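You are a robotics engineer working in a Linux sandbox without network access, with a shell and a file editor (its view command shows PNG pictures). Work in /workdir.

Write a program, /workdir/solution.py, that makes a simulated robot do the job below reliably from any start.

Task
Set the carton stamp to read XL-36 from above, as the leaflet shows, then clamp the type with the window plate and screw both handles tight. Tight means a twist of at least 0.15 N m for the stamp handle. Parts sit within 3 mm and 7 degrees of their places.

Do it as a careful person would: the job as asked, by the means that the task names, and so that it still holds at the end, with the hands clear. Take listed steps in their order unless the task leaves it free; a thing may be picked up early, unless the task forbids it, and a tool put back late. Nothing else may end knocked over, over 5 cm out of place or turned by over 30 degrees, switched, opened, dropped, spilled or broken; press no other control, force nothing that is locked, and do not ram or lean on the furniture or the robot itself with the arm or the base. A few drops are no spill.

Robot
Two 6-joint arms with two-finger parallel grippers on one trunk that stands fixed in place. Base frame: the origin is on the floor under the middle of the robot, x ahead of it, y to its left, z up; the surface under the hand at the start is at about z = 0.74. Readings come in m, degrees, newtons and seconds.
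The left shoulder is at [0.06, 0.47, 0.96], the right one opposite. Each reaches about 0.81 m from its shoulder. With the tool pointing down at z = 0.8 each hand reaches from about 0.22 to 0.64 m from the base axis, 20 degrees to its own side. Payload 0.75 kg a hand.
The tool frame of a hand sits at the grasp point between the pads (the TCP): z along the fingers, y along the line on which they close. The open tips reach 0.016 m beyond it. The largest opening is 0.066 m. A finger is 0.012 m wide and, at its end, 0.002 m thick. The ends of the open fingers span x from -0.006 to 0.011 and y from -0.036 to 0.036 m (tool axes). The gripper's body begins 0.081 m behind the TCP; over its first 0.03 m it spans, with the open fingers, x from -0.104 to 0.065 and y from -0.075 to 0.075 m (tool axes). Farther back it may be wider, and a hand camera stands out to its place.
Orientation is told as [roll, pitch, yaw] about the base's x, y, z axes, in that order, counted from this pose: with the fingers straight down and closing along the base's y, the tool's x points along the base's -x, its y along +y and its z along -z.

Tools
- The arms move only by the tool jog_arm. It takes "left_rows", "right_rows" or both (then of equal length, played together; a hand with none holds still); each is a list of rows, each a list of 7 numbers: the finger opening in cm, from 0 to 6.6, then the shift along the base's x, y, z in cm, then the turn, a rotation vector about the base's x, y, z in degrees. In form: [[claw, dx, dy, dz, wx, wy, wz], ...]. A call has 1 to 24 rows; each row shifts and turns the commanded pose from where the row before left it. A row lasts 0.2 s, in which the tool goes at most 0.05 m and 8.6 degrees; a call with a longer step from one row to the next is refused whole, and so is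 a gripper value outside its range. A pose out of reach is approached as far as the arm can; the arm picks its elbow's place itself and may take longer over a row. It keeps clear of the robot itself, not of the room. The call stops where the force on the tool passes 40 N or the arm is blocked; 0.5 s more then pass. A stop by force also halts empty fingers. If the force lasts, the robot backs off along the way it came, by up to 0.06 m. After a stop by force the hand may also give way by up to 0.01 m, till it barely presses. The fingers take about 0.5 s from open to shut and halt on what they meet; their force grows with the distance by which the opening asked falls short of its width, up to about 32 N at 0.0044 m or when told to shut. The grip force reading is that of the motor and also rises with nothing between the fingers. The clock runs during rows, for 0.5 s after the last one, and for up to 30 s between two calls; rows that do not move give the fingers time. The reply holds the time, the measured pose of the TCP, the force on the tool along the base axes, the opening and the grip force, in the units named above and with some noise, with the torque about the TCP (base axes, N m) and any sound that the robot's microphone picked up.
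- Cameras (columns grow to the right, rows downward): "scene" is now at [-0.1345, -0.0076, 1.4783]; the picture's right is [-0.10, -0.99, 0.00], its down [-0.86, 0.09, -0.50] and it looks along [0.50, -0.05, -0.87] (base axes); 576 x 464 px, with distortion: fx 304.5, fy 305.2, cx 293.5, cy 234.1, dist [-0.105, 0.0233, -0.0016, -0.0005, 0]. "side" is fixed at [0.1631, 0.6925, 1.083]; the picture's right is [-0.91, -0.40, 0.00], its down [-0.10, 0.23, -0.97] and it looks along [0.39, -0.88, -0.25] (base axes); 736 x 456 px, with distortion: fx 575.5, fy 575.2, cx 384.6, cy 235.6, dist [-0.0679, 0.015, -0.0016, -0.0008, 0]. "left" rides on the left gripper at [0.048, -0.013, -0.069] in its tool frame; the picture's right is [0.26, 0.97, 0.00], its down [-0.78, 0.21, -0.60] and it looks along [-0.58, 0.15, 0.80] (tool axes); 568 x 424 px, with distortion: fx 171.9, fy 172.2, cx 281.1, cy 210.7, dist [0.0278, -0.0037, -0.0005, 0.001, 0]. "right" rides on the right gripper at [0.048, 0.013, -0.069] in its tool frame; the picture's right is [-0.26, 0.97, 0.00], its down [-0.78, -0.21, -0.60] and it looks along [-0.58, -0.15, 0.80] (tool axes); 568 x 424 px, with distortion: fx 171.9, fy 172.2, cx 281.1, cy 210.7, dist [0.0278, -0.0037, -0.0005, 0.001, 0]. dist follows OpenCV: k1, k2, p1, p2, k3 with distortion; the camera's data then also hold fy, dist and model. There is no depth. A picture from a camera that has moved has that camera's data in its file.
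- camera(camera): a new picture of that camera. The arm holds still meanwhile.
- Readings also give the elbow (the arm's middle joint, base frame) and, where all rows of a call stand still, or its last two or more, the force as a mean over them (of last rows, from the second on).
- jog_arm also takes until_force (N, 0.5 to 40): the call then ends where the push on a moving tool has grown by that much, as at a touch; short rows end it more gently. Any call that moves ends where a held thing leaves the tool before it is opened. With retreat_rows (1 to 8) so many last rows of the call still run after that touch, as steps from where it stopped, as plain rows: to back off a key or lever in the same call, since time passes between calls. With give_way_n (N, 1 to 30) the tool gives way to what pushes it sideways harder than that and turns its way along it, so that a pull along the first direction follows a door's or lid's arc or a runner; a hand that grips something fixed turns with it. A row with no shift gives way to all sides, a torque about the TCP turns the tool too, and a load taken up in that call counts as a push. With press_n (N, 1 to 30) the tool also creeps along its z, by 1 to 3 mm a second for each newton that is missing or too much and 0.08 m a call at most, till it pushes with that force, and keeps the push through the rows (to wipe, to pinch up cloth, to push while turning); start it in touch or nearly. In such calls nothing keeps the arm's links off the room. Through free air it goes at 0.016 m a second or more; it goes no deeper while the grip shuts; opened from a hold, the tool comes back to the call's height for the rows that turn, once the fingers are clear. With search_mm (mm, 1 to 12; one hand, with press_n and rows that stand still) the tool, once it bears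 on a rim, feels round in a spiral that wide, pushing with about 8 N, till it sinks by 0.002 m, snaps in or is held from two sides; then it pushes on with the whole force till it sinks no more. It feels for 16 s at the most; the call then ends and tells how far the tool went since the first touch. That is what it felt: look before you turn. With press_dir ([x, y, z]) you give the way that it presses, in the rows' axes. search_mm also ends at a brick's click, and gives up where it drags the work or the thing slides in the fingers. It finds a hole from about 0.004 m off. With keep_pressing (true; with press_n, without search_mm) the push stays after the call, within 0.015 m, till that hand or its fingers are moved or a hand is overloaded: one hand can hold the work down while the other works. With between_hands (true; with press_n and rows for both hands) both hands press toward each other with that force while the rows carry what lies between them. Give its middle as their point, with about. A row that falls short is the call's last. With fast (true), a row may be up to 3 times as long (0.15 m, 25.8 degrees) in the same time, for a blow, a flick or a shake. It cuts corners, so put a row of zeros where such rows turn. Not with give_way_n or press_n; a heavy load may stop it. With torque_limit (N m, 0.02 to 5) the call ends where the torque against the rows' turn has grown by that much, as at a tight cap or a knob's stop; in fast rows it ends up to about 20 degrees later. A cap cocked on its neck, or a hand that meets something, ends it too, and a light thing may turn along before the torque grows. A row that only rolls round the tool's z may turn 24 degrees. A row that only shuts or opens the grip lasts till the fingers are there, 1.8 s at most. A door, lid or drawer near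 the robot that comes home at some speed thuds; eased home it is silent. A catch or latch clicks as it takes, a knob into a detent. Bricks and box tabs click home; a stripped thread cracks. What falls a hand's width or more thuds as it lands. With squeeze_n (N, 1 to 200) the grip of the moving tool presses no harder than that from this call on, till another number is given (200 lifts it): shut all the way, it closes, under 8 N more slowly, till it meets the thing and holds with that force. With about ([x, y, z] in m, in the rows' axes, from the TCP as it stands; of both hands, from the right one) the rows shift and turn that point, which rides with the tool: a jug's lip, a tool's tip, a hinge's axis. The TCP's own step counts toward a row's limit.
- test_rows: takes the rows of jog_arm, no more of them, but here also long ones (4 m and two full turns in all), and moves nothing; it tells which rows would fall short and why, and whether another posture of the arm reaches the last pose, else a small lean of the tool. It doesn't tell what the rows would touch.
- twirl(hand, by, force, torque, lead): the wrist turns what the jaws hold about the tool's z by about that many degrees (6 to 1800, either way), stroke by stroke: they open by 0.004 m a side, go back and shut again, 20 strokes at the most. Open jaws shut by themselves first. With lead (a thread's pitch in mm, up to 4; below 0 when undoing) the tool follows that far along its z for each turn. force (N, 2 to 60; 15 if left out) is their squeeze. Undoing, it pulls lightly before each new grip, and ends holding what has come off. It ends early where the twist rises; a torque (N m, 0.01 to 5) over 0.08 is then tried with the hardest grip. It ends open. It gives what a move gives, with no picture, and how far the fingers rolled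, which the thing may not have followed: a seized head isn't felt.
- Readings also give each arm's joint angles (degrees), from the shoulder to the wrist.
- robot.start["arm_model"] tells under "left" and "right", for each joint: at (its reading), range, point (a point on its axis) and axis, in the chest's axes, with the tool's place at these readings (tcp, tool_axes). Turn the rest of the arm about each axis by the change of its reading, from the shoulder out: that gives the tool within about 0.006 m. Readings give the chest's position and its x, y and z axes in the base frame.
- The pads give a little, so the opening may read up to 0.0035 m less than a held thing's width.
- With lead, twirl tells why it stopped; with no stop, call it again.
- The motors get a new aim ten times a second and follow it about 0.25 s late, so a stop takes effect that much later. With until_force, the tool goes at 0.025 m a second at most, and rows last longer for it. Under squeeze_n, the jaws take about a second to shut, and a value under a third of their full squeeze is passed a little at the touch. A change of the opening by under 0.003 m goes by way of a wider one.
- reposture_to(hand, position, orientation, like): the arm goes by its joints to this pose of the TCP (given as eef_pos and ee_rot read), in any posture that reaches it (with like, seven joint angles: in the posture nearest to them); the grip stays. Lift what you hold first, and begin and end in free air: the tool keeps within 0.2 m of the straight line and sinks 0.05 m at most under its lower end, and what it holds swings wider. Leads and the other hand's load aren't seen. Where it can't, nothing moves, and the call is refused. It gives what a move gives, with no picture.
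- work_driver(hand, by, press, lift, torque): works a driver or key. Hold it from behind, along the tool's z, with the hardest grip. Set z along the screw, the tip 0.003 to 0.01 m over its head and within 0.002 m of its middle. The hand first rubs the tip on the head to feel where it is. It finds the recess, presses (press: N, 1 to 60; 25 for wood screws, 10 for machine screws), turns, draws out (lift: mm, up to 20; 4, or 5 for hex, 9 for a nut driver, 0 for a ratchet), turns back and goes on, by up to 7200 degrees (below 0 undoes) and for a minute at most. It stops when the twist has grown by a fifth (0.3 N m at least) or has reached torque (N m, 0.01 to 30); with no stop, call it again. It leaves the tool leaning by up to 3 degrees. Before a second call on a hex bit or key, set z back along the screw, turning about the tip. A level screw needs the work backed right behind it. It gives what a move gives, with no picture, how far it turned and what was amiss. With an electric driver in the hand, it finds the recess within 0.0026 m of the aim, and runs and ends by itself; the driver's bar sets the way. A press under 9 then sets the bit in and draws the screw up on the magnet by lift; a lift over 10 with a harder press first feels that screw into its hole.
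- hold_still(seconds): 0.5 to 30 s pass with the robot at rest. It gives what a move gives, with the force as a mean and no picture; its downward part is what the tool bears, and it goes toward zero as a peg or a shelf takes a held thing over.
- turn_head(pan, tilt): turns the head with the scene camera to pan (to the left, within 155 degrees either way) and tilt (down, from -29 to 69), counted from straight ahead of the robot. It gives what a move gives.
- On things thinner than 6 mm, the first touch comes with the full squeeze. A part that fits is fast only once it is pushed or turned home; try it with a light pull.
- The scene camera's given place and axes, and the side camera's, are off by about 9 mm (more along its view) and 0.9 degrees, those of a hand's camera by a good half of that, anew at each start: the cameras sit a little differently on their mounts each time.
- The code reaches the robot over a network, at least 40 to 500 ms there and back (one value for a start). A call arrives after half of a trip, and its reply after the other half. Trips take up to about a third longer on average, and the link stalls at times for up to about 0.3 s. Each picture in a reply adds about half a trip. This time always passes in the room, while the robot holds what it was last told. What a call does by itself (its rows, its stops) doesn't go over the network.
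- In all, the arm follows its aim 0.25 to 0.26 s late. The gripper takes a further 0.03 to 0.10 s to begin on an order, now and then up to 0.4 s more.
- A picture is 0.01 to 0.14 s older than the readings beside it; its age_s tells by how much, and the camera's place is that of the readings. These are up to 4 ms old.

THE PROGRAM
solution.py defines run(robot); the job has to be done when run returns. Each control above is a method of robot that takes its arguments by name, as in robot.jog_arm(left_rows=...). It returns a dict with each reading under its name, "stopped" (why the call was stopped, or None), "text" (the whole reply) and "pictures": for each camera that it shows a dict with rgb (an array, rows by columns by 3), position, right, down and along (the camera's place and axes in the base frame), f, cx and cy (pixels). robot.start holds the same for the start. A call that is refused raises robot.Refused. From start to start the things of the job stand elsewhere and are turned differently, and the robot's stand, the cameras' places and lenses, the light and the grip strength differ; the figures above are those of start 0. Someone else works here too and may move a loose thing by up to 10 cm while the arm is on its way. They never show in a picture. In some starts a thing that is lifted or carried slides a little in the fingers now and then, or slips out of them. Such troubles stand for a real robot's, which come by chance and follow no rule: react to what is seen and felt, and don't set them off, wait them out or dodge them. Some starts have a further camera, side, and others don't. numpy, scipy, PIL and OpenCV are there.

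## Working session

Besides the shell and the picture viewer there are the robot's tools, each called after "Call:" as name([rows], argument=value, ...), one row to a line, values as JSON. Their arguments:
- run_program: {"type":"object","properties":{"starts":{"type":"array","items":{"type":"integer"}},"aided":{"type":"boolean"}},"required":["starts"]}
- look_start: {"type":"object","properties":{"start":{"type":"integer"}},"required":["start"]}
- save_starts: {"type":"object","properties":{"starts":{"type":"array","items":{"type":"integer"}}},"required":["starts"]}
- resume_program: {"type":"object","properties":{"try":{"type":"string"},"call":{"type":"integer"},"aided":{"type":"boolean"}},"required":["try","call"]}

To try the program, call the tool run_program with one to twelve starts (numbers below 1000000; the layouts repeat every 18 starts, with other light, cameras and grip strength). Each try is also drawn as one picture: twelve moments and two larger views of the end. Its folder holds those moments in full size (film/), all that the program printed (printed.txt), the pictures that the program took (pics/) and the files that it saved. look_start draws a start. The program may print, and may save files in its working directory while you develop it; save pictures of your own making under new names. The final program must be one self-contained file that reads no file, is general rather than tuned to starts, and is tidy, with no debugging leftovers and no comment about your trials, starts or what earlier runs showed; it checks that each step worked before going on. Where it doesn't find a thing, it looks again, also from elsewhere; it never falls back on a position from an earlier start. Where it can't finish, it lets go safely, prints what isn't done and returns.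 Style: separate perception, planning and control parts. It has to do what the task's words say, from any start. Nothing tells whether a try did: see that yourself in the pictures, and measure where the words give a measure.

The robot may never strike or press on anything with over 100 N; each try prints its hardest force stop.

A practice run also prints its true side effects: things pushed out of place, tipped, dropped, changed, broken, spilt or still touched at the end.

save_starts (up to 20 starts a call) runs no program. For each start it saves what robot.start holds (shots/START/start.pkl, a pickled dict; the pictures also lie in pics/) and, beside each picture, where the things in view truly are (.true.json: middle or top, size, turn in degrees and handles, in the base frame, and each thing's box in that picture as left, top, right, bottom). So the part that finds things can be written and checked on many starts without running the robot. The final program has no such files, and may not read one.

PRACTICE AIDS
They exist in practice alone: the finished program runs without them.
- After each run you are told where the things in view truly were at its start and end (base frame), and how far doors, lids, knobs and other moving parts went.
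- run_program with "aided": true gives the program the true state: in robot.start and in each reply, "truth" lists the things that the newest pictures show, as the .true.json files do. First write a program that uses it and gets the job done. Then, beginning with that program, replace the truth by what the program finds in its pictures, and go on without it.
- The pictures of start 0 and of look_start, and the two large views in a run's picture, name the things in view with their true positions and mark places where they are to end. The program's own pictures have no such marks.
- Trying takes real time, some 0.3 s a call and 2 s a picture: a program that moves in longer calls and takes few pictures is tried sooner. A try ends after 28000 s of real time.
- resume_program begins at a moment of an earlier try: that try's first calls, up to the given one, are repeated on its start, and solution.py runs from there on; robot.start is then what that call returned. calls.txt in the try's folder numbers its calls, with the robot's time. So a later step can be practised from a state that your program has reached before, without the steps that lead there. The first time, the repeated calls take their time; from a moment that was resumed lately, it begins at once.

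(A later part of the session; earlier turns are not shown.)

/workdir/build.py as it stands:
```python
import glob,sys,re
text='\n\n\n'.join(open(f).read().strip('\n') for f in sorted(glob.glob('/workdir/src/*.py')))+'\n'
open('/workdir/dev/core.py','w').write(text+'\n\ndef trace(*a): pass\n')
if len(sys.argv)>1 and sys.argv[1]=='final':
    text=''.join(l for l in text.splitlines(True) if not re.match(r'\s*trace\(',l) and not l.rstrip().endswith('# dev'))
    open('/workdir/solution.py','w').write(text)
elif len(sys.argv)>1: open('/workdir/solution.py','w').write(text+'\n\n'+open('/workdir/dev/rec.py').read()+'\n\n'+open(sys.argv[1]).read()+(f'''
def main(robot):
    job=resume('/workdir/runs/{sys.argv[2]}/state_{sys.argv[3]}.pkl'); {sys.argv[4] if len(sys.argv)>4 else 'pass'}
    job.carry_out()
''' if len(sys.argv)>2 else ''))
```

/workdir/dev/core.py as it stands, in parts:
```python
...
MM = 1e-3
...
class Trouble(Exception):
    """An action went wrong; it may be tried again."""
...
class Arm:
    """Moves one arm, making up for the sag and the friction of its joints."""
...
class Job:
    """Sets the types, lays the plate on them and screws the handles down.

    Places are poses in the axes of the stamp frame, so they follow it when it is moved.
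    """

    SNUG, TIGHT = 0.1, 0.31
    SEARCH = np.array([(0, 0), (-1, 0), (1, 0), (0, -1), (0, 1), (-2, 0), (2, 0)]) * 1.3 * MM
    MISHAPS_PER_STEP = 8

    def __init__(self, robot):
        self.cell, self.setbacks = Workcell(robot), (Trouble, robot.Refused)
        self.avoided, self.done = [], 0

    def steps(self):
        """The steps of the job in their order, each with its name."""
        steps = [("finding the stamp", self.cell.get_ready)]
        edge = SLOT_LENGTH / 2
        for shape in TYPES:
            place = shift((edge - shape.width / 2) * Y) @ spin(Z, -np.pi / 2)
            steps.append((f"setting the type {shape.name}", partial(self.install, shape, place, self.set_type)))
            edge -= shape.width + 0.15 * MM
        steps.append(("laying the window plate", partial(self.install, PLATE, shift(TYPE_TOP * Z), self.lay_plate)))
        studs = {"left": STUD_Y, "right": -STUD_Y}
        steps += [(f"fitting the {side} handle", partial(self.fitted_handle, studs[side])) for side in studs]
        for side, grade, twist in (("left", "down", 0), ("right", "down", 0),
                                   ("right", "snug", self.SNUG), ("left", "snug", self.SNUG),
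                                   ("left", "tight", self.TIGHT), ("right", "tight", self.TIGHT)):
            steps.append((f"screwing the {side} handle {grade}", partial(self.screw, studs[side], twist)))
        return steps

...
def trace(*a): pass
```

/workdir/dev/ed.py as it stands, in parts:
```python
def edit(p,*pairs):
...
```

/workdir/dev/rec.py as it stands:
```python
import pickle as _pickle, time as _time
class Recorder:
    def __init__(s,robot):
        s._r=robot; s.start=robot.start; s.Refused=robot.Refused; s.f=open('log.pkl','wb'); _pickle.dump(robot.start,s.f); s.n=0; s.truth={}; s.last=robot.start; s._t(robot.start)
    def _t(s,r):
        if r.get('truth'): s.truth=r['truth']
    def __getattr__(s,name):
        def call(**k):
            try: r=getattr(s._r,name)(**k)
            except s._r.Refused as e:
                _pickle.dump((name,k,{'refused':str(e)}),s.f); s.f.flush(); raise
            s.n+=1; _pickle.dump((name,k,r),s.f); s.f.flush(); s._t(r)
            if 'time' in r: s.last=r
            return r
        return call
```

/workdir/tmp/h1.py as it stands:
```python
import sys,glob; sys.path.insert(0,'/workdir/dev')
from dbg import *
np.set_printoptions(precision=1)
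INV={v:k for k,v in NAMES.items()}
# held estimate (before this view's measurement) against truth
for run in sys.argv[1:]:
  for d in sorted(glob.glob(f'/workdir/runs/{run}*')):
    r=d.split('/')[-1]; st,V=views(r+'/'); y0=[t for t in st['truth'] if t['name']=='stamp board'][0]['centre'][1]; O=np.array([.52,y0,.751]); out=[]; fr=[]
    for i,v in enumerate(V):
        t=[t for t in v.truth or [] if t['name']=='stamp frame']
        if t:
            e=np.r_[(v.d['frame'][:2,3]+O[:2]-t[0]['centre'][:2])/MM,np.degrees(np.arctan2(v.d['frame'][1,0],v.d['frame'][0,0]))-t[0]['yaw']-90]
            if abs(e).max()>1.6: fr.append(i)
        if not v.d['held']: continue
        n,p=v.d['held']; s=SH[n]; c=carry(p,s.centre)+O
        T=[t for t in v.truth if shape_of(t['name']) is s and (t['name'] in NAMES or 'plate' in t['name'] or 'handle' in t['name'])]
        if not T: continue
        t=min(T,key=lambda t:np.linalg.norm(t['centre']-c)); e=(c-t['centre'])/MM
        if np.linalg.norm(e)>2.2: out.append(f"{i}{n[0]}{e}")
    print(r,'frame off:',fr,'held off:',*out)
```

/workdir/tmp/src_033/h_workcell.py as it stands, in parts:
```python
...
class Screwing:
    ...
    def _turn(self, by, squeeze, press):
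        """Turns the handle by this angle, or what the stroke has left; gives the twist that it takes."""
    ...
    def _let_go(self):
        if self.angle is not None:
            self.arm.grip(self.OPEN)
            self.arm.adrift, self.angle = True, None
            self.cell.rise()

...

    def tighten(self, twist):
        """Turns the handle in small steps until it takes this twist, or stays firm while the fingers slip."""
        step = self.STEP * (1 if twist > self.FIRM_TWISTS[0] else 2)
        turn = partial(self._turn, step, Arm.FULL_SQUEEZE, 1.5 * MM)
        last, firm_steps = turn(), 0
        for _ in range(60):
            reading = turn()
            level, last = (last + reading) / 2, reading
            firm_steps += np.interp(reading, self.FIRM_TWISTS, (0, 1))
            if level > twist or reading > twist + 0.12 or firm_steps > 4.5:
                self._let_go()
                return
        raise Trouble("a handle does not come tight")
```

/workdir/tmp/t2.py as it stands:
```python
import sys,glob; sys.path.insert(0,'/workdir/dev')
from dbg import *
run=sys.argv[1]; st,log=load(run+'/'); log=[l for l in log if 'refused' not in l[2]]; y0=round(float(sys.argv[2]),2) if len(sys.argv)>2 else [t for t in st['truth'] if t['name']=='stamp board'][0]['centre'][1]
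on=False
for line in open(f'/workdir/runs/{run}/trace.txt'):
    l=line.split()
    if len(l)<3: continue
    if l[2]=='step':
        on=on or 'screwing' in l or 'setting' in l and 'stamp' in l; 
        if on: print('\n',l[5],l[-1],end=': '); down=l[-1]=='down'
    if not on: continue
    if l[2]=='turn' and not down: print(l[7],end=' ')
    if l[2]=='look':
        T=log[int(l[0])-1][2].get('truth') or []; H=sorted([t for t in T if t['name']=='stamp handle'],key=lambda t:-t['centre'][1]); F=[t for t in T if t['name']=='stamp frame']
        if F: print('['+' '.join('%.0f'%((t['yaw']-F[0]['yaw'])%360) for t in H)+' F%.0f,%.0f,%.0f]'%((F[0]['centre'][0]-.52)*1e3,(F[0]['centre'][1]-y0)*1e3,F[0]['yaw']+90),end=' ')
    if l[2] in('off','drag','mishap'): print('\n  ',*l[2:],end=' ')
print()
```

```bash
cd /workdir; python tmp/h1.py 033 | cut -c1-330; echo; sed -n '/fitting the right/,/screwing the left/p' runs/033_start406/trace.txt | cut -c1-140 | head -32; sed -n '/gripped 0.0/,+12p' runs/033_start410/trace.txt | cut -c1-140
```

```text
033_start400 frame off: [] held off:
033_start401 frame off: [100] held off: 25-[-0.6 -0.4 -2.4]
033_start402 frame off: [] held off: 4X[-1.9 -1.   3.2]
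033_start403 frame off: [] held off: 67h[-0.1  0.3  2.5]
033_start404 frame off: [] held off: 426[-1.  -1.   9.2] 466[0.2 0.1 4.3] 476[-0.4 -0.7  2.1]
033_start405 frame off: [] held off: 2X[-0.3 -2.6  1.2] 233[-1.8  0.9  2. ]
033_start406 frame off: [] held off: 30-[ 0.1 -2.1 -0.8]
033_start407 frame off: [] held off: 3X[-0.3 -0.3  2.5]
033_start408 frame off: [] held off: 243[ 0.1 -2.9  4.9] 306[0.4 1.2 3.3] 40p[ 0.5 -0.   4.6]
033_start409 frame off: [] held off: 303[ 0.2 -0.6 -4. ]
033_start410 frame off: [] held off: 7X[-0.2  0.3 -2.3] 323[ 0.7 -1.1  7.4] 333[-0.1  1.1  3.2] 343[0.2 0.8 2.8] 59h[0.7 0.5 2.8] 60h[0.3 1.8 4.3]
033_start411 frame off: [] held off: 18-[-0.3  0.6  5. ] 19-[0.7 0.8 3.3] 20-[-0.3  0.7  4.2] 243[ 0.3 -0.3  3.6]

 272   502 step fitting the right handle
 274   505 look 61 r True [0.7 0.2 0.3 0.  0.1 0. ]
 274   505 move handle right True [  54.3 -271.3   13.5] True [  0. -70.  43.]
 276   510 look 62 r True [ 0.2  0.1 -0.3  0.  -0.1  0. ]
 279   516 at grasp [ 0.3 -0.  -0.1 -0.3  0.2  0.1]
 280   517 gripped 30.4 32.0
 283   522 look 63 r True [ 0.  -0.2  0.   0.  -0.1  0.1]
 283   522 held handle 0.91/42 0.91/42 [ 0.  -0.2 -0.3 -0.5  0.2  0.2] False
 285   524 look 64 r True [ 0.1 -0.4 -0.1 -0.  -0.1  0.1]
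 285   524 held handle 0.94/43 0.94/43 [ 0.1 -0.1 -0.  -0.3 -0.2  0.1] False
 291   533 aligned [ 0.  -0.7 -1.7  0.  -0.2  0.2]
 292   535 lowered [ 2.1  0.7 -1.   0.1 -0.5  0.1]
 293   535 look 65 r True [-0.1 -0.4 -0.1  0.  -0.   0.1]
 293   535 held handle 0.92/43 0.92/43 [ 1.  -0.2  0.   0.1  0.1 -0.1] False
 293   535 foot -1.2
 296   540 aligned [-0.2  0.1 -1.2  0.2 -0.7  0.4]
 297   542 lowered [ 2.6  0.5 -1.8 -0.1 -0.1 -0. ]
 298   542 look 66 r True [-0.2 -0.3 -0.   0.  -0.   0. ]
 298   542 held handle 0.87/42 0.87/42 [ 1.3 -0.2 -0.2  0.2  2.  -0.1] False
 298   542 mishap the handle sits badly in the fingers
 301   548 look 67 r True [ 0.  -0.9 -0.  -0.1 -0.1  0. ]
 301   548 held handle 0.91/44 0.91/44 [ 0.9 -0.2 -0.4 -0.4  2.3  0.2] False
 303   553 set down [ 1.3 -0.2  0.7  0.1 -0.4 -0.1]
 306   557 look 68 r True [-0.3 -1.  -0.3 -0.1 -0.   0.1]
 306   557 seated handle 0.20/3 [-0.   0.2 -0.1  0.   0.   0. ]
 308   560 look 69 r True [ 0.6  0.2  0.3 -0.   0.1  0. ]
 308   560 seated handle 0.35/17 [-0.5 -2.7  0.1  0.1 -0.2 -0. ]
 310   563 look 70 r True [-0.1  0.2 -0.5 -0.2  0.   0.1]
 312   565 look 71 r True [ 0.3  0.3 -0.5 -0.2  0.   0.1]
 314   567 look 72 r True [ 0.   0.1 -0.7 -0.2  0.   0.1]
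 316   570 look 73 r True [-0.5  0.1 -0.4 -0.2 -0.   0.1]
 318   573 look 74 r True [-0.  -0.3 -0.4 -0.   0.   0. ]
 195   401 gripped 0.0 32.0
 195   401 mishap the fingers missed the 6
 199   406 look 43 r True [-0.1  0.1  0.2 -0.1 -0.   0. ]
 201   409 look 44 r True [-0.4  0.2  0.1 -0.1 -0.   0.1]
 201   409 move 6 right True [-227.7   41.7    4.9] True [  0.  -35.1   0. ]
 203   416 look 45 r True [-0.1  0.1 -0.2  0.  -0.1  0. ]
 207   424 at grasp [ 0.3  0.3  0.4 -0.2 -0.3  0.2]
 208   425 gripped 30.8 32.0
 211   431 look 46 r True [-0.  -0.   0.1  0.  -0.1  0. ]
 211   431 held 6 0.98/104 0.98/104 [-1.9 -0.1  0.4 -0.3  0.4  0.2] False
 213   434 look 47 r True [-0.1 -0.2  0.1  0.   0.   0. ]
 213   434 held 6 0.90/96 0.90/96 [-1.8 -0.1  0.1 -0.2 -0.1  0.1] False
 219   444 aligned [-0.1  0.2  0.8  0.4  0.8  0.3]
```

```bash
cd /workdir; cat > tmp/e.py <<'E'
import sys; sys.path.insert(0,'/workdir/dev')
from ed import edit
s=open('/workdir/src/h_workcell.py').read()
a=s.index('    def tighten(self, twist):')
s=s[:a]+'''    def tighten(self, twist):
        """Turns the handle step by step until it takes this twist, or stays firm while the fingers slip."""
        step, last, firm_steps = self.STEP, 0, 0
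        for _ in range(60):
            reading = self._turn(step, Arm.FULL_SQUEEZE, 1.5 * MM)
            firm_steps += np.interp(reading, self.FIRM_TWISTS, (0, 1))
            if (last + reading) / 2 > twist or reading > twist + 0.08 or firm_steps > 4.5:
                self._let_go()
                return
            step, last = self.STEP * (1 if firm_steps else 2), reading
        raise Trouble("a handle does not come tight")
'''
open('/workdir/src/h_workcell.py','w').write(s)
edit('i_job',
("SNUG, TIGHT = 0.1, 0.31","SNUG, TIGHT = 0.11, 0.28"),
("""        for side, grade, twist in (("left", "down", 0), ("right", "down", 0),
                                   ("right", "snug", self.SNUG), ("left", "snug", self.SNUG),
                                   ("left", "tight", self.TIGHT), ("right", "tight", self.TIGHT)):
""","""        for side, grade, twist in (("left", "down", 0), ("right", "down", 0), ("right", "snug", self.SNUG),
                                   ("left", "tight", self.TIGHT), ("right", "tight", self.TIGHT)):
"""))
E
python tmp/e.py; python build.py; cat > tmp/t5.py <<'E'
import glob,sys,numpy as np
# free readings: distribution of the twist before contact
F=[]
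for d in sorted(glob.glob('/workdir/runs/033*')+glob.glob('/workdir/runs/032*')+glob.glob('/workdir/runs/029*')):
    on=False; cur=[]
    for line in open(d+'/trace.txt'):
        l=line.split()
        if len(l)<3: continue
        if l[2]=='step':
            if on and len(cur)>5: F+=cur[:-4]
            on=l[-1]=='snug'; cur=[]
        if on and l[2]=='turn': cur.append(float(l[7]))
F=np.array(F); print(len(F),np.percentile(F,[0,1,10,50,90,99,100]),(F>.12).mean())
E
python tmp/t5.py
```

```text
811 [-0.29  -0.24  -0.17  -0.07   0.02   0.089  0.15 ] 0.002466091245376079
```

```bash
cd /workdir; python build.py dev/t.py; rm -rf tmp/src_034; cp -r src tmp/src_034; df -h /workdir | tail -1
```

```text
/dev/vda        252G   12G   70G  15% /
```

Call:
run_program(starts=[412,413,414,415,416,417,418,419,420,421,422,423], aided=true)

```text
start 412: the program ran to its end; ended at 1159 s after 563 calls; force stops 0; side effects: none; picture: runs/034_start412/film.png
truly, at the start (base frame, m): letter x type middle [0.419, -0.081, 0.767], turned 77.0 degrees; letter l type middle [0.588, 0.06, 0.767], turned -114.0 degrees; dash type middle [0.575, -0.276, 0.756], turned 68.0 degrees; figure three type middle [0.56, 0.278, 0.756], turned 178.0 degrees; figure six type middle [0.424, 0.24, 0.756], turned 93.0 degrees; window plate middle [0.64, -0.09, 0.763], turned -90.0 degrees; stamp handle middle [0.418, -0.029, 0.775], turned 139.0 degrees; stamp handle middle [0.519, -0.32, 0.764], turned -166.0 degrees; figure two type middle [0.455, 0.12, 0.767], turned -90.0 degrees; stamp frame middle [0.52, -0.02, 0.775], turned -90.0 degrees; stamp board middle [0.54, -0.02, 0.75], turned -90.0 degrees; figure four type middle [0.535, 0.12, 0.767], turned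 -90.0 degrees
truly, at the end (base frame, m): letter x type middle [0.523, 0.016, 0.767], turned 89.0 degrees; letter l type middle [0.522, -0.004, 0.767], turned -91.0 degrees; dash type middle [0.522, -0.019, 0.767], turned 89.0 degrees; figure three type middle [0.522, -0.035, 0.767], turned -91.0 degrees; figure six type middle [0.522, -0.055, 0.767], turned -91.0 degrees; window plate middle [0.523, -0.02, 0.785], turned -91.0 degrees; stamp handle middle [0.523, 0.05, 0.812], turned 20.0 degrees; stamp handle middle [0.521, -0.09, 0.812], turned -21.0 degrees; figure two type middle [0.456, 0.12, 0.767], turned -90.0 degrees
calls 563 sim 1159.4 real 1394 mishaps []

start 413: the program ran to its end; ended at 1363 s after 626 calls; force stops 0; side effects: none; picture: runs/034_start413/film.png
truly, at the start (base frame, m): letter x type middle [0.469, -0.238, 0.767], turned -105.0 degrees; letter l type middle [0.386, 0.153, 0.767], turned -34.0 degrees; dash type middle [0.406, -0.207, 0.767], turned 70.0 degrees; figure three type middle [0.488, 0.21, 0.756], turned -58.0 degrees; figure six type middle [0.718, 0.203, 0.754], turned 129.0 degrees; window plate middle [0.64, -0.14, 0.763], turned -90.0 degrees; stamp handle middle [0.361, -0.037, 0.764], turned -124.0 degrees; stamp handle middle [0.547, -0.371, 0.764], turned -100.0 degrees; figure two type middle [0.455, 0.07, 0.767], turned -90.0 degrees; figure four type middle [0.535, 0.07, 0.767], turned -90.0 degrees; stamp frame middle [0.52, -0.07, 0.775], turned -90.0 degrees; stamp board middle [0.54, -0.07, 0.75], turned -90.0 degrees; letter m type middle [0.615, 0.07, 0.767], turned -90.0 degrees
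truly, at the end (base frame, m): letter x type middle [0.521, -0.034, 0.767], turned -91.0 degrees; letter l type middle [0.52, -0.054, 0.767], turned -91.0 degrees; dash type middle [0.52, -0.069, 0.767], turned -92.0 degrees; figure three type middle [0.52, -0.085, 0.767], turned -92.0 degrees; figure six type middle [0.519, -0.105, 0.767], turned -92.0 degrees; window plate middle [0.52, -0.069, 0.785], turned -92.0 degrees; stamp handle middle [0.522, 0.0, 0.812], turned 62.0 degrees; stamp handle middle [0.518, -0.14, 0.812], turned 15.0 degrees
calls 626 sim 1362.8 real 1509 mishaps ['mishap something keeps the fingers from the plate', 'mishap something keeps the fingers from a handle']

start 414: the program ran to its end; ended at 1239 s after 569 calls; force stops 0; side effects: none; picture: runs/034_start414/film.png
truly, at the start (base frame, m): letter x type middle [0.446, 0.059, 0.767], turned 155.0 degrees; letter l type middle [0.637, 0.067, 0.767], turned -38.0 degrees; dash type middle [0.459, -0.103, 0.767], turned 97.0 degrees; figure three type middle [0.389, 0.217, 0.767], turned 41.0 degrees; figure six type middle [0.519, 0.259, 0.756], turned 48.0 degrees; window plate middle [0.64, -0.09, 0.763], turned -90.0 degrees; stamp handle middle [0.525, -0.284, 0.764], turned -86.0 degrees; stamp handle middle [0.493, -0.22, 0.775], turned 104.0 degrees; figure two type middle [0.455, 0.12, 0.767], turned -90.0 degrees; figure four type middle [0.535, 0.12, 0.767], turned -90.0 degrees; stamp frame middle [0.52, -0.02, 0.775], turned -90.0 degrees; letter m type middle [0.615, 0.12, 0.767], turned -90.0 degrees; stamp board middle [0.54, -0.02, 0.75], turned -90.0 degrees
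truly, at the end (base frame, m): letter x type middle [0.52, 0.016, 0.767], turned 90.0 degrees; letter l type middle [0.52, -0.004, 0.767], turned -90.0 degrees; dash type middle [0.52, -0.019, 0.767], turned 90.0 degrees; figure three type middle [0.52, -0.035, 0.767], turned -90.0 degrees; figure six type middle [0.52, -0.055, 0.767], turned -90.0 degrees; window plate middle [0.52, -0.021, 0.785], turned -90.0 degrees; stamp handle middle [0.52, -0.09, 0.812], turned 74.0 degrees; stamp handle middle [0.52, 0.05, 0.812], turned 85.0 degrees; figure two type middle [0.456, 0.12, 0.767], turned -90.0 degrees
calls 569 sim 1239.4 real 1505 mishaps []

start 415: the program ran to its end; ended at 1212 s after 579 calls; force stops 0; side effects: none; picture: runs/034_start415/film.png
truly, at the start (base frame, m): letter x type middle [0.4, -0.032, 0.767], turned 131.0 degrees; letter l type middle [0.647, 0.207, 0.756], turned -127.0 degrees; dash type middle [0.389, -0.121, 0.767], turned -47.0 degrees; figure three type middle [0.46, 0.225, 0.756], turned -32.0 degrees; figure six type middle [0.409, 0.173, 0.767], turned 100.0 degrees; window plate middle [0.64, -0.14, 0.763], turned -90.0 degrees; stamp handle middle [0.577, -0.222, 0.775], turned 111.0 degrees; stamp handle middle [0.292, -0.239, 0.755], turned -16.0 degrees; figure two type middle [0.455, 0.07, 0.767], turned -90.0 degrees; figure four type middle [0.535, 0.07, 0.767], turned -90.0 degrees; stamp frame middle [0.52, -0.07, 0.775], turned -90.0 degrees; letter m type middle [0.615, 0.07, 0.767], turned -90.0 degrees; stamp board middle [0.54, -0.07, 0.75], turned -90.0 degrees
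truly, at the end (base frame, m): letter x type middle [0.519, -0.033, 0.767], turned -89.0 degrees; letter l type middle [0.52, -0.053, 0.767], turned -89.0 degrees; dash type middle [0.52, -0.069, 0.767], turned -89.0 degrees; figure three type middle [0.52, -0.085, 0.767], turned -89.0 degrees; figure six type middle [0.521, -0.105, 0.767], turned -89.0 degrees; window plate middle [0.521, -0.069, 0.785], turned -89.0 degrees; stamp handle middle [0.518, 0.0, 0.812], turned -48.0 degrees; stamp handle middle [0.522, -0.139, 0.812], turned 86.0 degrees
calls 579 sim 1212.2 real 1462 mishaps []

start 416: the program ran to its end; ended at 1067 s after 495 calls; force stops 0; side effects: none; picture: runs/034_start416/film.png
truly, at the start (base frame, m): letter x type middle [0.389, -0.068, 0.767], turned 73.0 degrees; letter l type middle [0.415, -0.145, 0.767], turned 13.0 degrees; dash type middle [0.357, -0.116, 0.756], turned -45.0 degrees; figure three type middle [0.658, 0.15, 0.756], turned 171.0 degrees; figure six type middle [0.385, 0.15, 0.756], turned -85.0 degrees; window plate middle [0.64, -0.19, 0.763], turned -90.0 degrees; stamp handle middle [0.383, 0.009, 0.775], turned 72.0 degrees; stamp handle middle [0.393, -0.235, 0.775], turned -10.0 degrees; stamp frame middle [0.52, -0.12, 0.775], turned -90.0 degrees; figure two type middle [0.455, 0.02, 0.767], turned -90.0 degrees; stamp board middle [0.54, -0.12, 0.75], turned -90.0 degrees; figure four type middle [0.535, 0.02, 0.767], turned -90.0 degrees
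truly, at the end (base frame, m): letter x type middle [0.52, -0.082, 0.767], turned 89.0 degrees; letter l type middle [0.52, -0.102, 0.767], turned -91.0 degrees; dash type middle [0.52, -0.118, 0.767], turned 89.0 degrees; figure three type middle [0.52, -0.134, 0.767], turned -91.0 degrees; figure six type middle [0.519, -0.153, 0.767], turned -91.0 degrees; window plate middle [0.52, -0.118, 0.785], turned -91.0 degrees; stamp handle middle [0.521, -0.048, 0.812], turned -164.0 degrees; stamp handle middle [0.518, -0.188, 0.812], turned 71.0 degrees
calls 495 sim 1067.3 real 1328 mishaps []

start 417: the program ran to its end; ended at 1038 s after 497 calls; force stops 0; side effects: none; picture: runs/034_start417/film.png
truly, at the start (base frame, m): letter x type middle [0.573, -0.419, 0.756], turned 123.0 degrees; letter l type middle [0.389, -0.074, 0.767], turned -51.0 degrees; dash type middle [0.444, -0.289, 0.767], turned -84.0 degrees; figure three type middle [0.677, -0.064, 0.767], turned 77.0 degrees; figure six type middle [0.469, 0.154, 0.756], turned 143.0 degrees; window plate middle [0.64, -0.19, 0.763], turned -90.0 degrees; stamp handle middle [0.393, -0.323, 0.775], turned -4.0 degrees; stamp handle middle [0.408, -0.481, 0.755], turned -32.0 degrees; figure two type middle [0.455, 0.02, 0.767], turned -90.0 degrees; figure four type middle [0.535, 0.02, 0.767], turned -90.0 degrees; stamp frame middle [0.52, -0.12, 0.775], turned -90.0 degrees; stamp board middle [0.54, -0.12, 0.75], turned -90.0 degrees; letter m type middle [0.615, 0.02, 0.767], turned -90.0 degrees
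truly, at the end (base frame, m): letter x type middle [0.522, -0.082, 0.767], turned -90.0 degrees; letter l type middle [0.522, -0.102, 0.767], turned -90.0 degrees; dash type middle [0.522, -0.117, 0.767], turned 90.0 degrees; figure three type middle [0.522, -0.133, 0.767], turned -90.0 degrees; figure six type middle [0.522, -0.153, 0.767], turned -90.0 degrees; window plate middle [0.522, -0.118, 0.785], turned -90.0 degrees; stamp handle middle [0.522, -0.048, 0.812], turned 172.0 degrees; stamp handle middle [0.522, -0.188, 0.812], turned 7.0 degrees
calls 497 sim 1038.4 real 1318 mishaps []

start 418: the program ran to its end; ended at 1401 s after 701 calls; force stops 0; side effects: none; picture: runs/034_start418/film.png
truly, at the start (base frame, m): letter x type middle [0.421, -0.261, 0.767], turned -139.0 degrees; letter l type middle [0.42, -0.081, 0.767], turned 45.0 degrees; dash type middle [0.528, -0.182, 0.767], turned 112.0 degrees; figure three type middle [0.361, 0.217, 0.756], turned -159.0 degrees; figure six type middle [0.414, 0.047, 0.767], turned -83.0 degrees; window plate middle [0.64, -0.09, 0.763], turned -90.0 degrees; stamp handle middle [0.483, -0.309, 0.764], turned -154.0 degrees; stamp handle middle [0.63, -0.253, 0.775], turned -160.0 degrees; figure two type middle [0.455, 0.12, 0.767], turned -90.0 degrees; stamp frame middle [0.52, -0.02, 0.775], turned -90.0 degrees; figure four type middle [0.535, 0.12, 0.767], turned -90.0 degrees; stamp board middle [0.54, -0.02, 0.75], turned -90.0 degrees; letter m type middle [0.615, 0.12, 0.767], turned -90.0 degrees
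truly, at the end (base frame, m): letter x type middle [0.521, 0.017, 0.767], turned 87.0 degrees; letter l type middle [0.52, -0.003, 0.767], turned -93.0 degrees; dash type middle [0.519, -0.018, 0.767], turned 87.0 degrees; figure three type middle [0.518, -0.034, 0.767], turned -94.0 degrees; figure six type middle [0.517, -0.054, 0.767], turned -93.0 degrees; window plate middle [0.519, -0.019, 0.785], turned -93.0 degrees; stamp handle middle [0.523, 0.051, 0.812], turned -147.0 degrees; stamp handle middle [0.514, -0.089, 0.812], turned 43.0 degrees; figure two type middle [0.456, 0.12, 0.767], turned -90.0 degrees
calls 701 sim 1400.7 real 1611 mishaps ['mishap the handle does not go in', 'mishap the handle does not go in']

start 419: the program ran to its end; ended at 1269 s after 560 calls; force stops 0; side effects: none; picture: runs/034_start419/film.png
truly, at the start (base frame, m): letter x type middle [0.427, -0.112, 0.767], turned -63.0 degrees; letter l type middle [0.47, 0.242, 0.756], turned -50.0 degrees; dash type middle [0.467, -0.316, 0.746], turned 37.0 degrees; figure three type middle [0.397, 0.138, 0.767], turned -105.0 degrees; figure six type middle [0.41, 0.058, 0.767], turned 68.0 degrees; window plate middle [0.64, -0.09, 0.763], turned -90.0 degrees; stamp handle middle [0.539, -0.255, 0.775], turned 134.0 degrees; stamp handle middle [0.365, -0.121, 0.764], turned 25.0 degrees; figure two type middle [0.455, 0.12, 0.767], turned -90.0 degrees; stamp frame middle [0.52, -0.02, 0.775], turned -90.0 degrees; figure four type middle [0.535, 0.12, 0.767], turned -90.0 degrees; stamp board middle [0.54, -0.02, 0.75], turned -90.0 degrees; letter m type middle [0.615, 0.12, 0.767], turned -90.0 degrees
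truly, at the end (base frame, m): letter x type middle [0.525, 0.016, 0.767], turned 88.0 degrees; letter l type middle [0.524, -0.004, 0.767], turned -92.0 degrees; dash type middle [0.524, -0.02, 0.767], turned -92.0 degrees; figure three type middle [0.523, -0.036, 0.767], turned -92.0 degrees; figure six type middle [0.523, -0.056, 0.767], turned -92.0 degrees; window plate middle [0.524, -0.02, 0.785], turned -92.0 degrees; stamp handle middle [0.525, 0.049, 0.812], turned 155.0 degrees; stamp handle middle [0.521, -0.09, 0.812], turned -5.0 degrees; figure two type middle [0.456, 0.12, 0.767], turned -90.0 degrees
calls 560 sim 1268.4 real 1474 mishaps []

start 420: the program ran to its end; ended at 1168 s after 565 calls; force stops 0; side effects: none; picture: runs/034_start420/film.png
truly, at the start (base frame, m): letter x type middle [0.582, -0.024, 0.767], turned 140.0 degrees; letter l type middle [0.591, 0.275, 0.756], turned -175.0 degrees; dash type middle [0.495, -0.28, 0.756], turned -93.0 degrees; figure three type middle [0.366, 0.222, 0.756], turned 89.0 degrees; figure six type middle [0.403, 0.096, 0.767], turned 34.0 degrees; window plate middle [0.64, -0.09, 0.763], turned -90.0 degrees; stamp handle middle [0.399, -0.054, 0.775], turned -159.0 degrees; stamp handle middle [0.362, -0.238, 0.764], turned -4.0 degrees; figure two type middle [0.455, 0.12, 0.767], turned -90.0 degrees; figure four type middle [0.535, 0.12, 0.767], turned -90.0 degrees; stamp frame middle [0.52, -0.02, 0.775], turned -90.0 degrees; stamp board middle [0.54, -0.02, 0.75], turned -90.0 degrees; letter m type middle [0.615, 0.12, 0.767], turned -90.0 degrees
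truly, at the end (base frame, m): letter x type middle [0.52, 0.014, 0.767], turned 87.0 degrees; letter l type middle [0.519, -0.006, 0.767], turned -93.0 degrees; dash type middle [0.519, -0.021, 0.767], turned 87.0 degrees; figure three type middle [0.518, -0.037, 0.767], turned -93.0 degrees; figure six type middle [0.517, -0.058, 0.767], turned -93.0 degrees; window plate middle [0.519, -0.022, 0.785], turned -93.0 degrees; stamp handle middle [0.515, -0.092, 0.812], turned 23.0 degrees; stamp handle middle [0.522, 0.048, 0.812], turned -75.0 degrees; figure two type middle [0.456, 0.12, 0.767], turned -90.0 degrees
calls 565 sim 1167.7 real 1399 mishaps []

start 421: the program ran to its end; ended at 1429 s after 647 calls; force stops 0; side effects: none; picture: runs/034_start421/film.png
truly, at the start (base frame, m): letter x type middle [0.587, -0.139, 0.767], turned -35.0 degrees; letter l type middle [0.356, -0.084, 0.756], turned -123.0 degrees; dash type middle [0.623, -0.356, 0.746], turned -9.0 degrees; figure three type middle [0.486, 0.226, 0.756], turned 115.0 degrees; figure six type middle [0.386, 0.042, 0.767], turned -141.0 degrees; window plate middle [0.64, -0.14, 0.763], turned -90.0 degrees; stamp handle middle [0.419, -0.17, 0.775], turned 161.0 degrees; stamp handle middle [0.254, -0.329, 0.755], turned 109.0 degrees; figure two type middle [0.455, 0.07, 0.767], turned -90.0 degrees; figure four type middle [0.535, 0.07, 0.767], turned -90.0 degrees; stamp frame middle [0.52, -0.07, 0.775], turned -90.0 degrees; stamp board middle [0.54, -0.07, 0.75], turned -90.0 degrees; letter m type middle [0.615, 0.07, 0.767], turned -90.0 degrees
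truly, at the end (base frame, m): letter x type middle [0.52, -0.032, 0.767], turned 90.0 degrees; letter l type middle [0.52, -0.052, 0.767], turned -91.0 degrees; dash type middle [0.52, -0.068, 0.767], turned 89.0 degrees; figure three type middle [0.52, -0.084, 0.767], turned -91.0 degrees; figure six type middle [0.52, -0.104, 0.767], turned -91.0 degrees; window plate middle [0.52, -0.069, 0.785], turned -91.0 degrees; stamp handle middle [0.52, 0.001, 0.812], turned -168.0 degrees; stamp handle middle [0.519, -0.139, 0.812], turned -13.0 degrees
calls 647 sim 1429.0 real 1607 mishaps ['mishap the handle is not on its stud']

start 422: the program ran to its end; ended at 1404 s after 611 calls; force stops 0; side effects: none; picture: runs/034_start422/film.png
truly, at the start (base frame, m): letter x type middle [0.345, -0.116, 0.754], turned -109.0 degrees; letter l type middle [0.647, 0.268, 0.749], turned 173.0 degrees; dash type middle [0.394, -0.217, 0.767], turned 135.0 degrees; figure three type middle [0.666, 0.04, 0.767], turned 170.0 degrees; figure six type middle [0.576, 0.198, 0.767], turned 120.0 degrees; window plate middle [0.64, -0.09, 0.763], turned -90.0 degrees; stamp handle middle [0.429, 0.01, 0.775], turned -40.0 degrees; stamp handle middle [0.44, -0.286, 0.764], turned 55.0 degrees; figure two type middle [0.455, 0.12, 0.767], turned -90.0 degrees; figure four type middle [0.535, 0.12, 0.767], turned -90.0 degrees; stamp frame middle [0.52, -0.02, 0.775], turned -90.0 degrees; stamp board middle [0.54, -0.02, 0.75], turned -90.0 degrees; letter m type middle [0.615, 0.12, 0.767], turned -90.0 degrees
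truly, at the end (base frame, m): letter x type middle [0.521, 0.016, 0.767], turned 89.0 degrees; letter l type middle [0.521, -0.004, 0.767], turned -91.0 degrees; dash type middle [0.521, -0.02, 0.767], turned 89.0 degrees; figure three type middle [0.521, -0.036, 0.767], turned -91.0 degrees; figure six type middle [0.52, -0.055, 0.767], turned -91.0 degrees; window plate middle [0.521, -0.02, 0.785], turned -91.0 degrees; stamp handle middle [0.521, 0.05, 0.812], turned 16.0 degrees; stamp handle middle [0.52, -0.09, 0.812], turned -160.0 degrees; figure two type middle [0.456, 0.12, 0.767], turned -90.0 degrees
calls 611 sim 1404.1 real 1565 mishaps ['mishap the fingers missed the X']

start 423: the program ran to its end; ended at 1224 s after 586 calls; force stops 0; side effects: none; picture: runs/034_start423/film.png
truly, at the start (base frame, m): letter x type middle [0.502, -0.18, 0.767], turned -14.0 degrees; letter l type middle [0.641, 0.053, 0.767], turned -176.0 degrees; dash type middle [0.444, -0.284, 0.756], turned -158.0 degrees; figure three type middle [0.552, 0.223, 0.767], turned -147.0 degrees; figure six type middle [0.405, 0.245, 0.756], turned 157.0 degrees; window plate middle [0.64, -0.09, 0.763], turned -90.0 degrees; stamp handle middle [0.389, -0.098, 0.775], turned 121.0 degrees; stamp handle middle [0.426, -0.177, 0.775], turned -32.0 degrees; figure two type middle [0.455, 0.12, 0.767], turned -90.0 degrees; figure four type middle [0.535, 0.12, 0.767], turned -90.0 degrees; stamp frame middle [0.52, -0.02, 0.775], turned -90.0 degrees; stamp board middle [0.54, -0.02, 0.75], turned -90.0 degrees; letter m type middle [0.615, 0.12, 0.767], turned -90.0 degrees
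truly, at the end (base frame, m): letter x type middle [0.52, 0.018, 0.767], turned 90.0 degrees; letter l type middle [0.52, -0.002, 0.767], turned -90.0 degrees; dash type middle [0.52, -0.018, 0.767], turned 90.0 degrees; figure three type middle [0.52, -0.034, 0.767], turned -90.0 degrees; figure six type middle [0.52, -0.054, 0.767], turned -90.0 degrees; window plate middle [0.52, -0.019, 0.785], turned -90.0 degrees; stamp handle middle [0.519, -0.088, 0.812], turned -15.0 degrees; stamp handle middle [0.519, 0.052, 0.812], turned 111.0 degrees; figure two type middle [0.456, 0.12, 0.767], turned -90.0 degrees
calls 586 sim 1223.7 real 1468 mishaps ['mishap the right arm stopped: stopped in row 8 (right hand)', 'mishap the handle is not on its stud']
```

```bash
cd /workdir; for s in 413 421 422 423; do echo == $s; grep -B5 " mishap " runs/034_start$s/trace.txt | cut -c1-250; done; for r in runs/034*; do echo -n $(basename $r | cut -c10-); python tmp/t2.py $(basename $r) | grep -v " down" | sed 's/ 0\./ ./g; s/-0\./-./g' | awk '{n=NF; s=$1" "$2; for(i=(n>11?n-8:3);i<=n;i++) s=s" "$i; printf "%s | ", s} END {print ""}'; done | cut -c1-250
```

```text
== 413
 226   478 step laying the window plate
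 228   481 look 49 r True [ 0.3 -0.1 -0.  -0.   0.  -0. ]
 228   481 move plate right True [120.  -70.3  12.7] True [ 0.  0. 35.]
 231   493 look 50 r True [-0.  -0.3 -0.2  0.1  0.  -0. ]
 236   502 at grasp [ 3.   1.2  4.8 -0.2  0.1 -0.2]
 236   502 mishap something keeps the fingers from the plate
--
 334   678 frame 0.62/220 0.70/249 [-0.1  0.8 -0.2]
 334   678 look 72 r True [-0.2  0.2 -0.   0.   0.  -0. ]
 338   689 turn 90.0 z 42.75 twist 0.01 30.4 [ 2.3  0.4 -2.  -0.6  0.4  0.9]
 341   694 frame 0.78/328 0.77/325 [0.  0.1 0.1]
 341   694 look 73 r True [-0.2  0.1  0.1 -0.   0.1 -0.1]
 346   702 mishap something keeps the fingers from a handle
== 421
 244   517 lowered [ 0.6 -0.4 -2.6 -0.  -0.4 -0.1]
 245   517 look 54 r True [-0.6  0.6 -0.4 -0.  -0.1 -0.1]
 245   517 held handle 0.95/37 0.95/37 [-0.5 -0.1 -0.3  0.  -0.5 -0. ] False
 245   517 foot -2.3
 246   520 handle down [ 1.6  1.5  3.3  0.4 -0.6 -0. ]
 246   520 mishap the handle is not on its stud
== 422
  59   141 look 10 r True [-0.2  0.2 -0.4 -0.  -0.1  0. ]
  59   141 move X left True [-184.4  -59.3    4.8] True [ 0.  36.3  0. ]
  62   150 look 11 l True [ 0.3 -0.1  0.1  0.   0.   0.1]
  67   159 at grasp [ 0.9 -0.7  1.7 -0.  -0.  -0.3]
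  68   160 gripped 0.0 32.0
  68   160 mishap the fingers missed the X
== 423
 188   365 look 41 r True [ 0.6  0.1 -0.   0.   0.1 -0. ]
 188   365 move plate right True [120.3 -70.1  12.4] True [ 0.  0. 35.]
 191   377 look 42 r True [0.4 0.1 0.1 0.  0.1 0. ]
 193   381 at grasp [ 0.3 -0.7  0.1 -0.  -0.1 -0. ]
 194   382 gripped 36.9 37.8
 195   385 mishap the right arm stopped: stopped in row 8 (right hand): the held thing left the tool; the commanded pose is now the measured one
--
 274   525 lowered [ 1.2  1.  -2.1  0.3 -0.1 -0.1]
 275   525 look 61 r True [-0.5 -0.4 -0.3  0.  -0.1  0. ]
 275   525 held handle 0.99/44 0.99/44 [ 0.   0.1  0.4  0.4 -0.4 -0.2] False
 275   525 foot -2.2
 276   528 handle down [ 4.   0.9  3.5  0.5 -0.9  0.3]
 276   528 mishap the handle is not on its stud
412  | right snug: F2,0,-1] -.08 -.05 -.07 .06 -.02 .02 .13 .19 | left tight: -.00 .05 .10 .06 .12 .22 .24 .31 .36 | right tight: [111 70 F2,0,-1] .36 .57 | 
413  | mishap something [257 224 F1,0,0] [167 224 F1,0,0] [77 224 F1,0,0] | right snug: .02 .03 .07 .01 .07 .08 .12 .07 .15 | left tight: .10 -.02 .31 [153 106 F0,0,-1] -.15 .32 .26 | right tight: [153 106 F0,0,-1] .58 | 
414  | right snug: -.05 -.01 -.05 -.12 -.06 -.02 -.06 .09 .16 | left tight: -.11 -.11 -.18 -.09 -.10 .03 .17 .06 .43 | right tight: [175 166 F0,0,0] .34 .20 .17 .40 | 
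415  | right snug: .03 -.03 .02 -.02 .03 .06 .08 .09 .15 | left tight: .03 .10 .07 .01 .11 .14 .19 .28 .37 | right tight: [40 174 F0,1,2] .34 .27 | 
416  | right snug: .01 .04 .04 .03 .03 .05 .10 .11 .15 | left tight: .20 .07 .08 .15 .25 -.07 .16 .17 .24 | right tight: [287 162 F0,2,-1] .33 .32 | 
417  | right snug: .00 .04 .01 .05 -.03 -.02 .10 .07 .17 | left tight: -.01 .07 .25 .24 .11 -.15 .17 .28 .29 | right tight: [262 98 F2,2,0] .23 .48 | 
418  | right snug: -.05 -.04 .01 -.02 .11 [157 149 F-2,2,-3] .17 | left tight: 137 F-2,2,-3] .00 -.03 -.01 .09 .04 .07 .39 | right tight: [306 136 F-1,1,-3] .56 | 
419  | right snug: -.14 -.04 -.17 -.08 -.09 .02 .04 .06 .31 | left tight: F3,0,-2] .15 .03 .15 .09 .24 -.03 .04 .15 | right tight: [247 87 F3,0,-2] .40 | 
420  | right snug: -.12 -.01 -.17 .05 -.01 -.00 .03 .17 .27 | left tight: 116 F-1,-2,-2] -.16 -.16 -.05 -.09 -.14 .01 .40 | right tight: [17 116 F-1,-1,-2] .55 | 
421  | right snug: .06 .06 .09 .06 [135 97 F0,1,0] .12 .14 | left tight: [282 79 F0,1,0] .30 .23 .10 -.01 .04 .23 | right tight: [282 79 F0,1,0] .30 .24 .21 .24 .41 | 
422  | right snug: F1,0,0] -.11 -.13 -.06 -.11 -.16 -.01 .12 .18 | left tight: .01 -.06 .03 -.15 -.09 .20 .09 .28 .41 | right tight: [107 292 F1,0,-1] .31 .14 .18 .36 | 
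423  | right snug: [101 159 F0,0,0] -.05 -.02 .08 -.01 .04 .19 | left tight: -.02 .02 .16 [216 76 F0,1,0] .03 .12 .44 | right tight: [202 76 F0,2,0] .29 .06 .16 .41 | 
```

```bash
cd /workdir; sed -n '/fitting the left/,/screwing the left/p' runs/034_start418/trace.txt | grep -v " look " | cut -c1-120 | head -70; python tmp/h1.py 034 | cut -c1-330
```

```text
 196   362 step fitting the left handle
 198   366 move handle right True [ -37.2 -289.2   13.7] True [ 0. 70. 43.]
 203   378 at grasp [ 0.3  0.8 -0.   0.1 -0.1 -0.3]
 204   379 gripped 30.0 32.0
 207   386 held handle 0.86/39 0.86/39 [ 0.1  0.1 -0.2  0.  -0.3 -0. ] False
 209   388 held handle 0.88/38 0.88/38 [-0.6 -0.1  0.4 -0.3 -0.4  0.2] False
 212   393 aligned [-0.  -0.3  1.6 -0.2  0.2  1.5]
 213   396 lowered [-0.1 -0.  -5.3 -0.2  0.3 -0.2]
 214   396 held handle 0.94/42 0.94/42 [ 0.1 -0.1 -0.3 -0.3 -0.6  0.2] False
 214   396 foot -5.3
 215   398 handle down [ 0.4  1.1  0.6  0.2  0.2 -0.5]
 219   402 frame 0.13/72 0.53/289 [-2.3  1.6 -2.1]
 219   402 seated handle 0.88/58 [ 0.8  2.  -0.3 -0.2  0.3 -0. ]
 219   402 step fitting the right handle
 221   408 move handle right True [ 110.2 -233.2   24.5] True [  0. -70.  43.]
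 224   415 frame 0.42/12 0.64/19 [-9.3  0.3  4.2]
 227   422 at grasp [-0.   0.2  0.6  0.1  0.1  0.3]
 228   423 gripped 30.4 32.0
 231   429 frame 0.20/162 0.61/510 [-2.   1.9 -1.9]
 231   429 held handle 0.87/38 0.87/38 [ 0.2 -0.1  0.1 -0.  -0.5  0. ] False
 233   432 frame 0.21/173 0.62/530 [-2.1  2.1 -2. ]
 233   432 held handle 0.94/41 0.94/41 [ 0.7 -0.   0.4  0.3 -1.  -0.1] False
 237   439 aligned [-0.2  0.6  0.3  0.1  0.4  0.2]
 238   441 lowered [ 1.5  0.9 -0.8  0.1 -0.4  0.2]
 239   441 frame 0.18/152 0.59/506 [-1.9  2.1 -1.9]
 239   441 held handle 0.91/40 0.91/40 [ 0.7 -0.1  0.4  0.7  0.7 -0.3] False
 239   441 foot -0.4
 243   449 aligned [-0.1  0.1  1.3  0.2 -0.3  0.7]
 244   451 lowered [ 3.5  1.2 -0.6  0.2 -0.6 -0. ]
 245   451 frame 0.16/134 0.58/484 [-2.1  2.1 -1.9]
 245   451 held handle 0.99/42 0.99/42 [ 0.9  0.   0.4  0.8  0.4 -0.4] False
 245   451 foot -0.4
 249   458 aligned [0.1 0.  1.4 0.1 0.9 0.4]
 250   461 lowered [ 1.1 -0.2 -1.2  0.  -0.2  0.3]
 251   461 frame 0.21/171 0.58/490 [-2.   2.1 -1.9]
 251   461 held handle 0.98/43 0.98/43 [ 0.4  0.   0.5  1.   1.3 -0.5] False
 251   461 foot -0.4
 257   471 aligned [ 0.5  0.3 -2.1  0.3 -1.   1.8]
 258   473 lowered [ 0.4  2.1 -0.4  0.  -0.3  0.3]
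 259   473 frame 0.19/160 0.59/504 [-1.9  2.  -1.9]
 259   473 held handle 0.95/41 0.95/41 [ 0.4  0.   0.5  0.7  1.5 -0.3] False
 259   473 foot -0.4
 266   485 aligned [ 0.7  0.7  0.5  0.  -0.8 -0.1]
 267   487 lowered [ 1.3  2.2 -0.1  0.5 -0.6 -0.1]
 268   487 frame 0.19/153 0.59/493 [-1.9  2.  -1.9]
 268   487 held handle 1.00/43 1.00/43 [ 0.4  0.   0.5  0.8  1.3 -0.4] False
 268   487 foot 0.1
 276   501 aligned [-1.1 -0.7 -0.3  0.4  0.5  4.1]
 277   503 lowered [ 5.5  0.5 -0.6  0.2 -0.4 -0.1]
 278   503 frame 0.18/142 0.57/464 [-2.   2.  -1.9]
 278   503 held handle 0.98/42 0.98/42 [ 0.4  0.   0.6  1.   1.3 -0.5] False
 278   503 foot -0.5
 282   510 aligned [-0.6 -0.4  0.6  0.3  0.2  2.1]
 283   512 lowered [-1.5  1.2 -1.2  0.4  0.1  0.1]
 284   512 frame 0.19/158 0.59/498 [-2.   2.  -1.9]
 284   512 held handle 0.98/43 0.98/43 [ 0.9 -0.   0.3  0.7  0.7 -0.3] False
 284   512 foot -1.2
 285   516 mishap the handle does not go in
 288   521 frame 0.11/19 0.71/121 [-2.5  2.  -1.8]
 288   521 held handle 0.98/44 0.98/44 [ 0.3 -0.   0.2  0.   1.4 -0. ] False
 290   526 set down [ 0.8  1.   0.4  0.  -0.4  0.2]
 293   530 frame 0.11/12 0.71/76 [-4.9  3.   0. ]
 293   530 seated handle 0.22/5 [ 0.1  3.1 -0.2  0.1 -0.  -0. ]
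 295   533 frame 0.24/90 0.95/351 [-1.8  1.7 -1.9]
 295   533 seated handle 0.35/17 [ 0.2  3.4  0.1 -0.1  0.1 -0. ]
 297   537 frame 0.13/31 0.59/141 [-0.8  2.1 -1.9]
 297   537 move handle right True [-184.1  -58.1   13.5] True [  0. -70.  43.]
 300   544 frame 0.29/139 0.55/270 [-2.6  3.9 -2.6]
 302   547 frame 0.37/67 0.54/105 [-4.2  2.2 -4.1]
 302   547 move handle right True [-184.   -58.3   13.6] True [  0. -70.  43.]
034_start412 frame off: [] held off:
034_start413 frame off: [104, 105] held off: 386[ 0.  -3.1  1. ]
034_start414 frame off: [] held off:
034_start415 frame off: [95] held off:
034_start416 frame off: [] held off: 293[-2.6  1.4 -0.6]
034_start417 frame off: [83, 84, 85, 86, 87] held off:
034_start418 frame off: [50, 51, 52, 53, 54, 55, 56, 57, 58, 59, 60, 61, 62, 63, 64, 65, 66, 67, 68, 69, 70, 71, 72, 73, 74, 75, 76, 77, 96, 97, 98, 99, 100, 101, 102, 121, 122] held off: 2X[-0.1 -0.7  4.8] 356[0.1 0.6 2.1]
034_start419 frame off: [] held off:
034_start420 frame off: [76] held off: 2X[ 0.7  0.6 -3.1] 20-[0.6 1.1 1.9]
034_start421 frame off: [] held off: 2X[ 0.4 -0.4 -2.6]
034_start422 frame off: [] held off: 363[ 1.5 -0.  -2.1]
034_start423 frame off: [] held off: 233[-1.   1.7  3.9] 376[ 0.2 -1.3 -3.7]
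```

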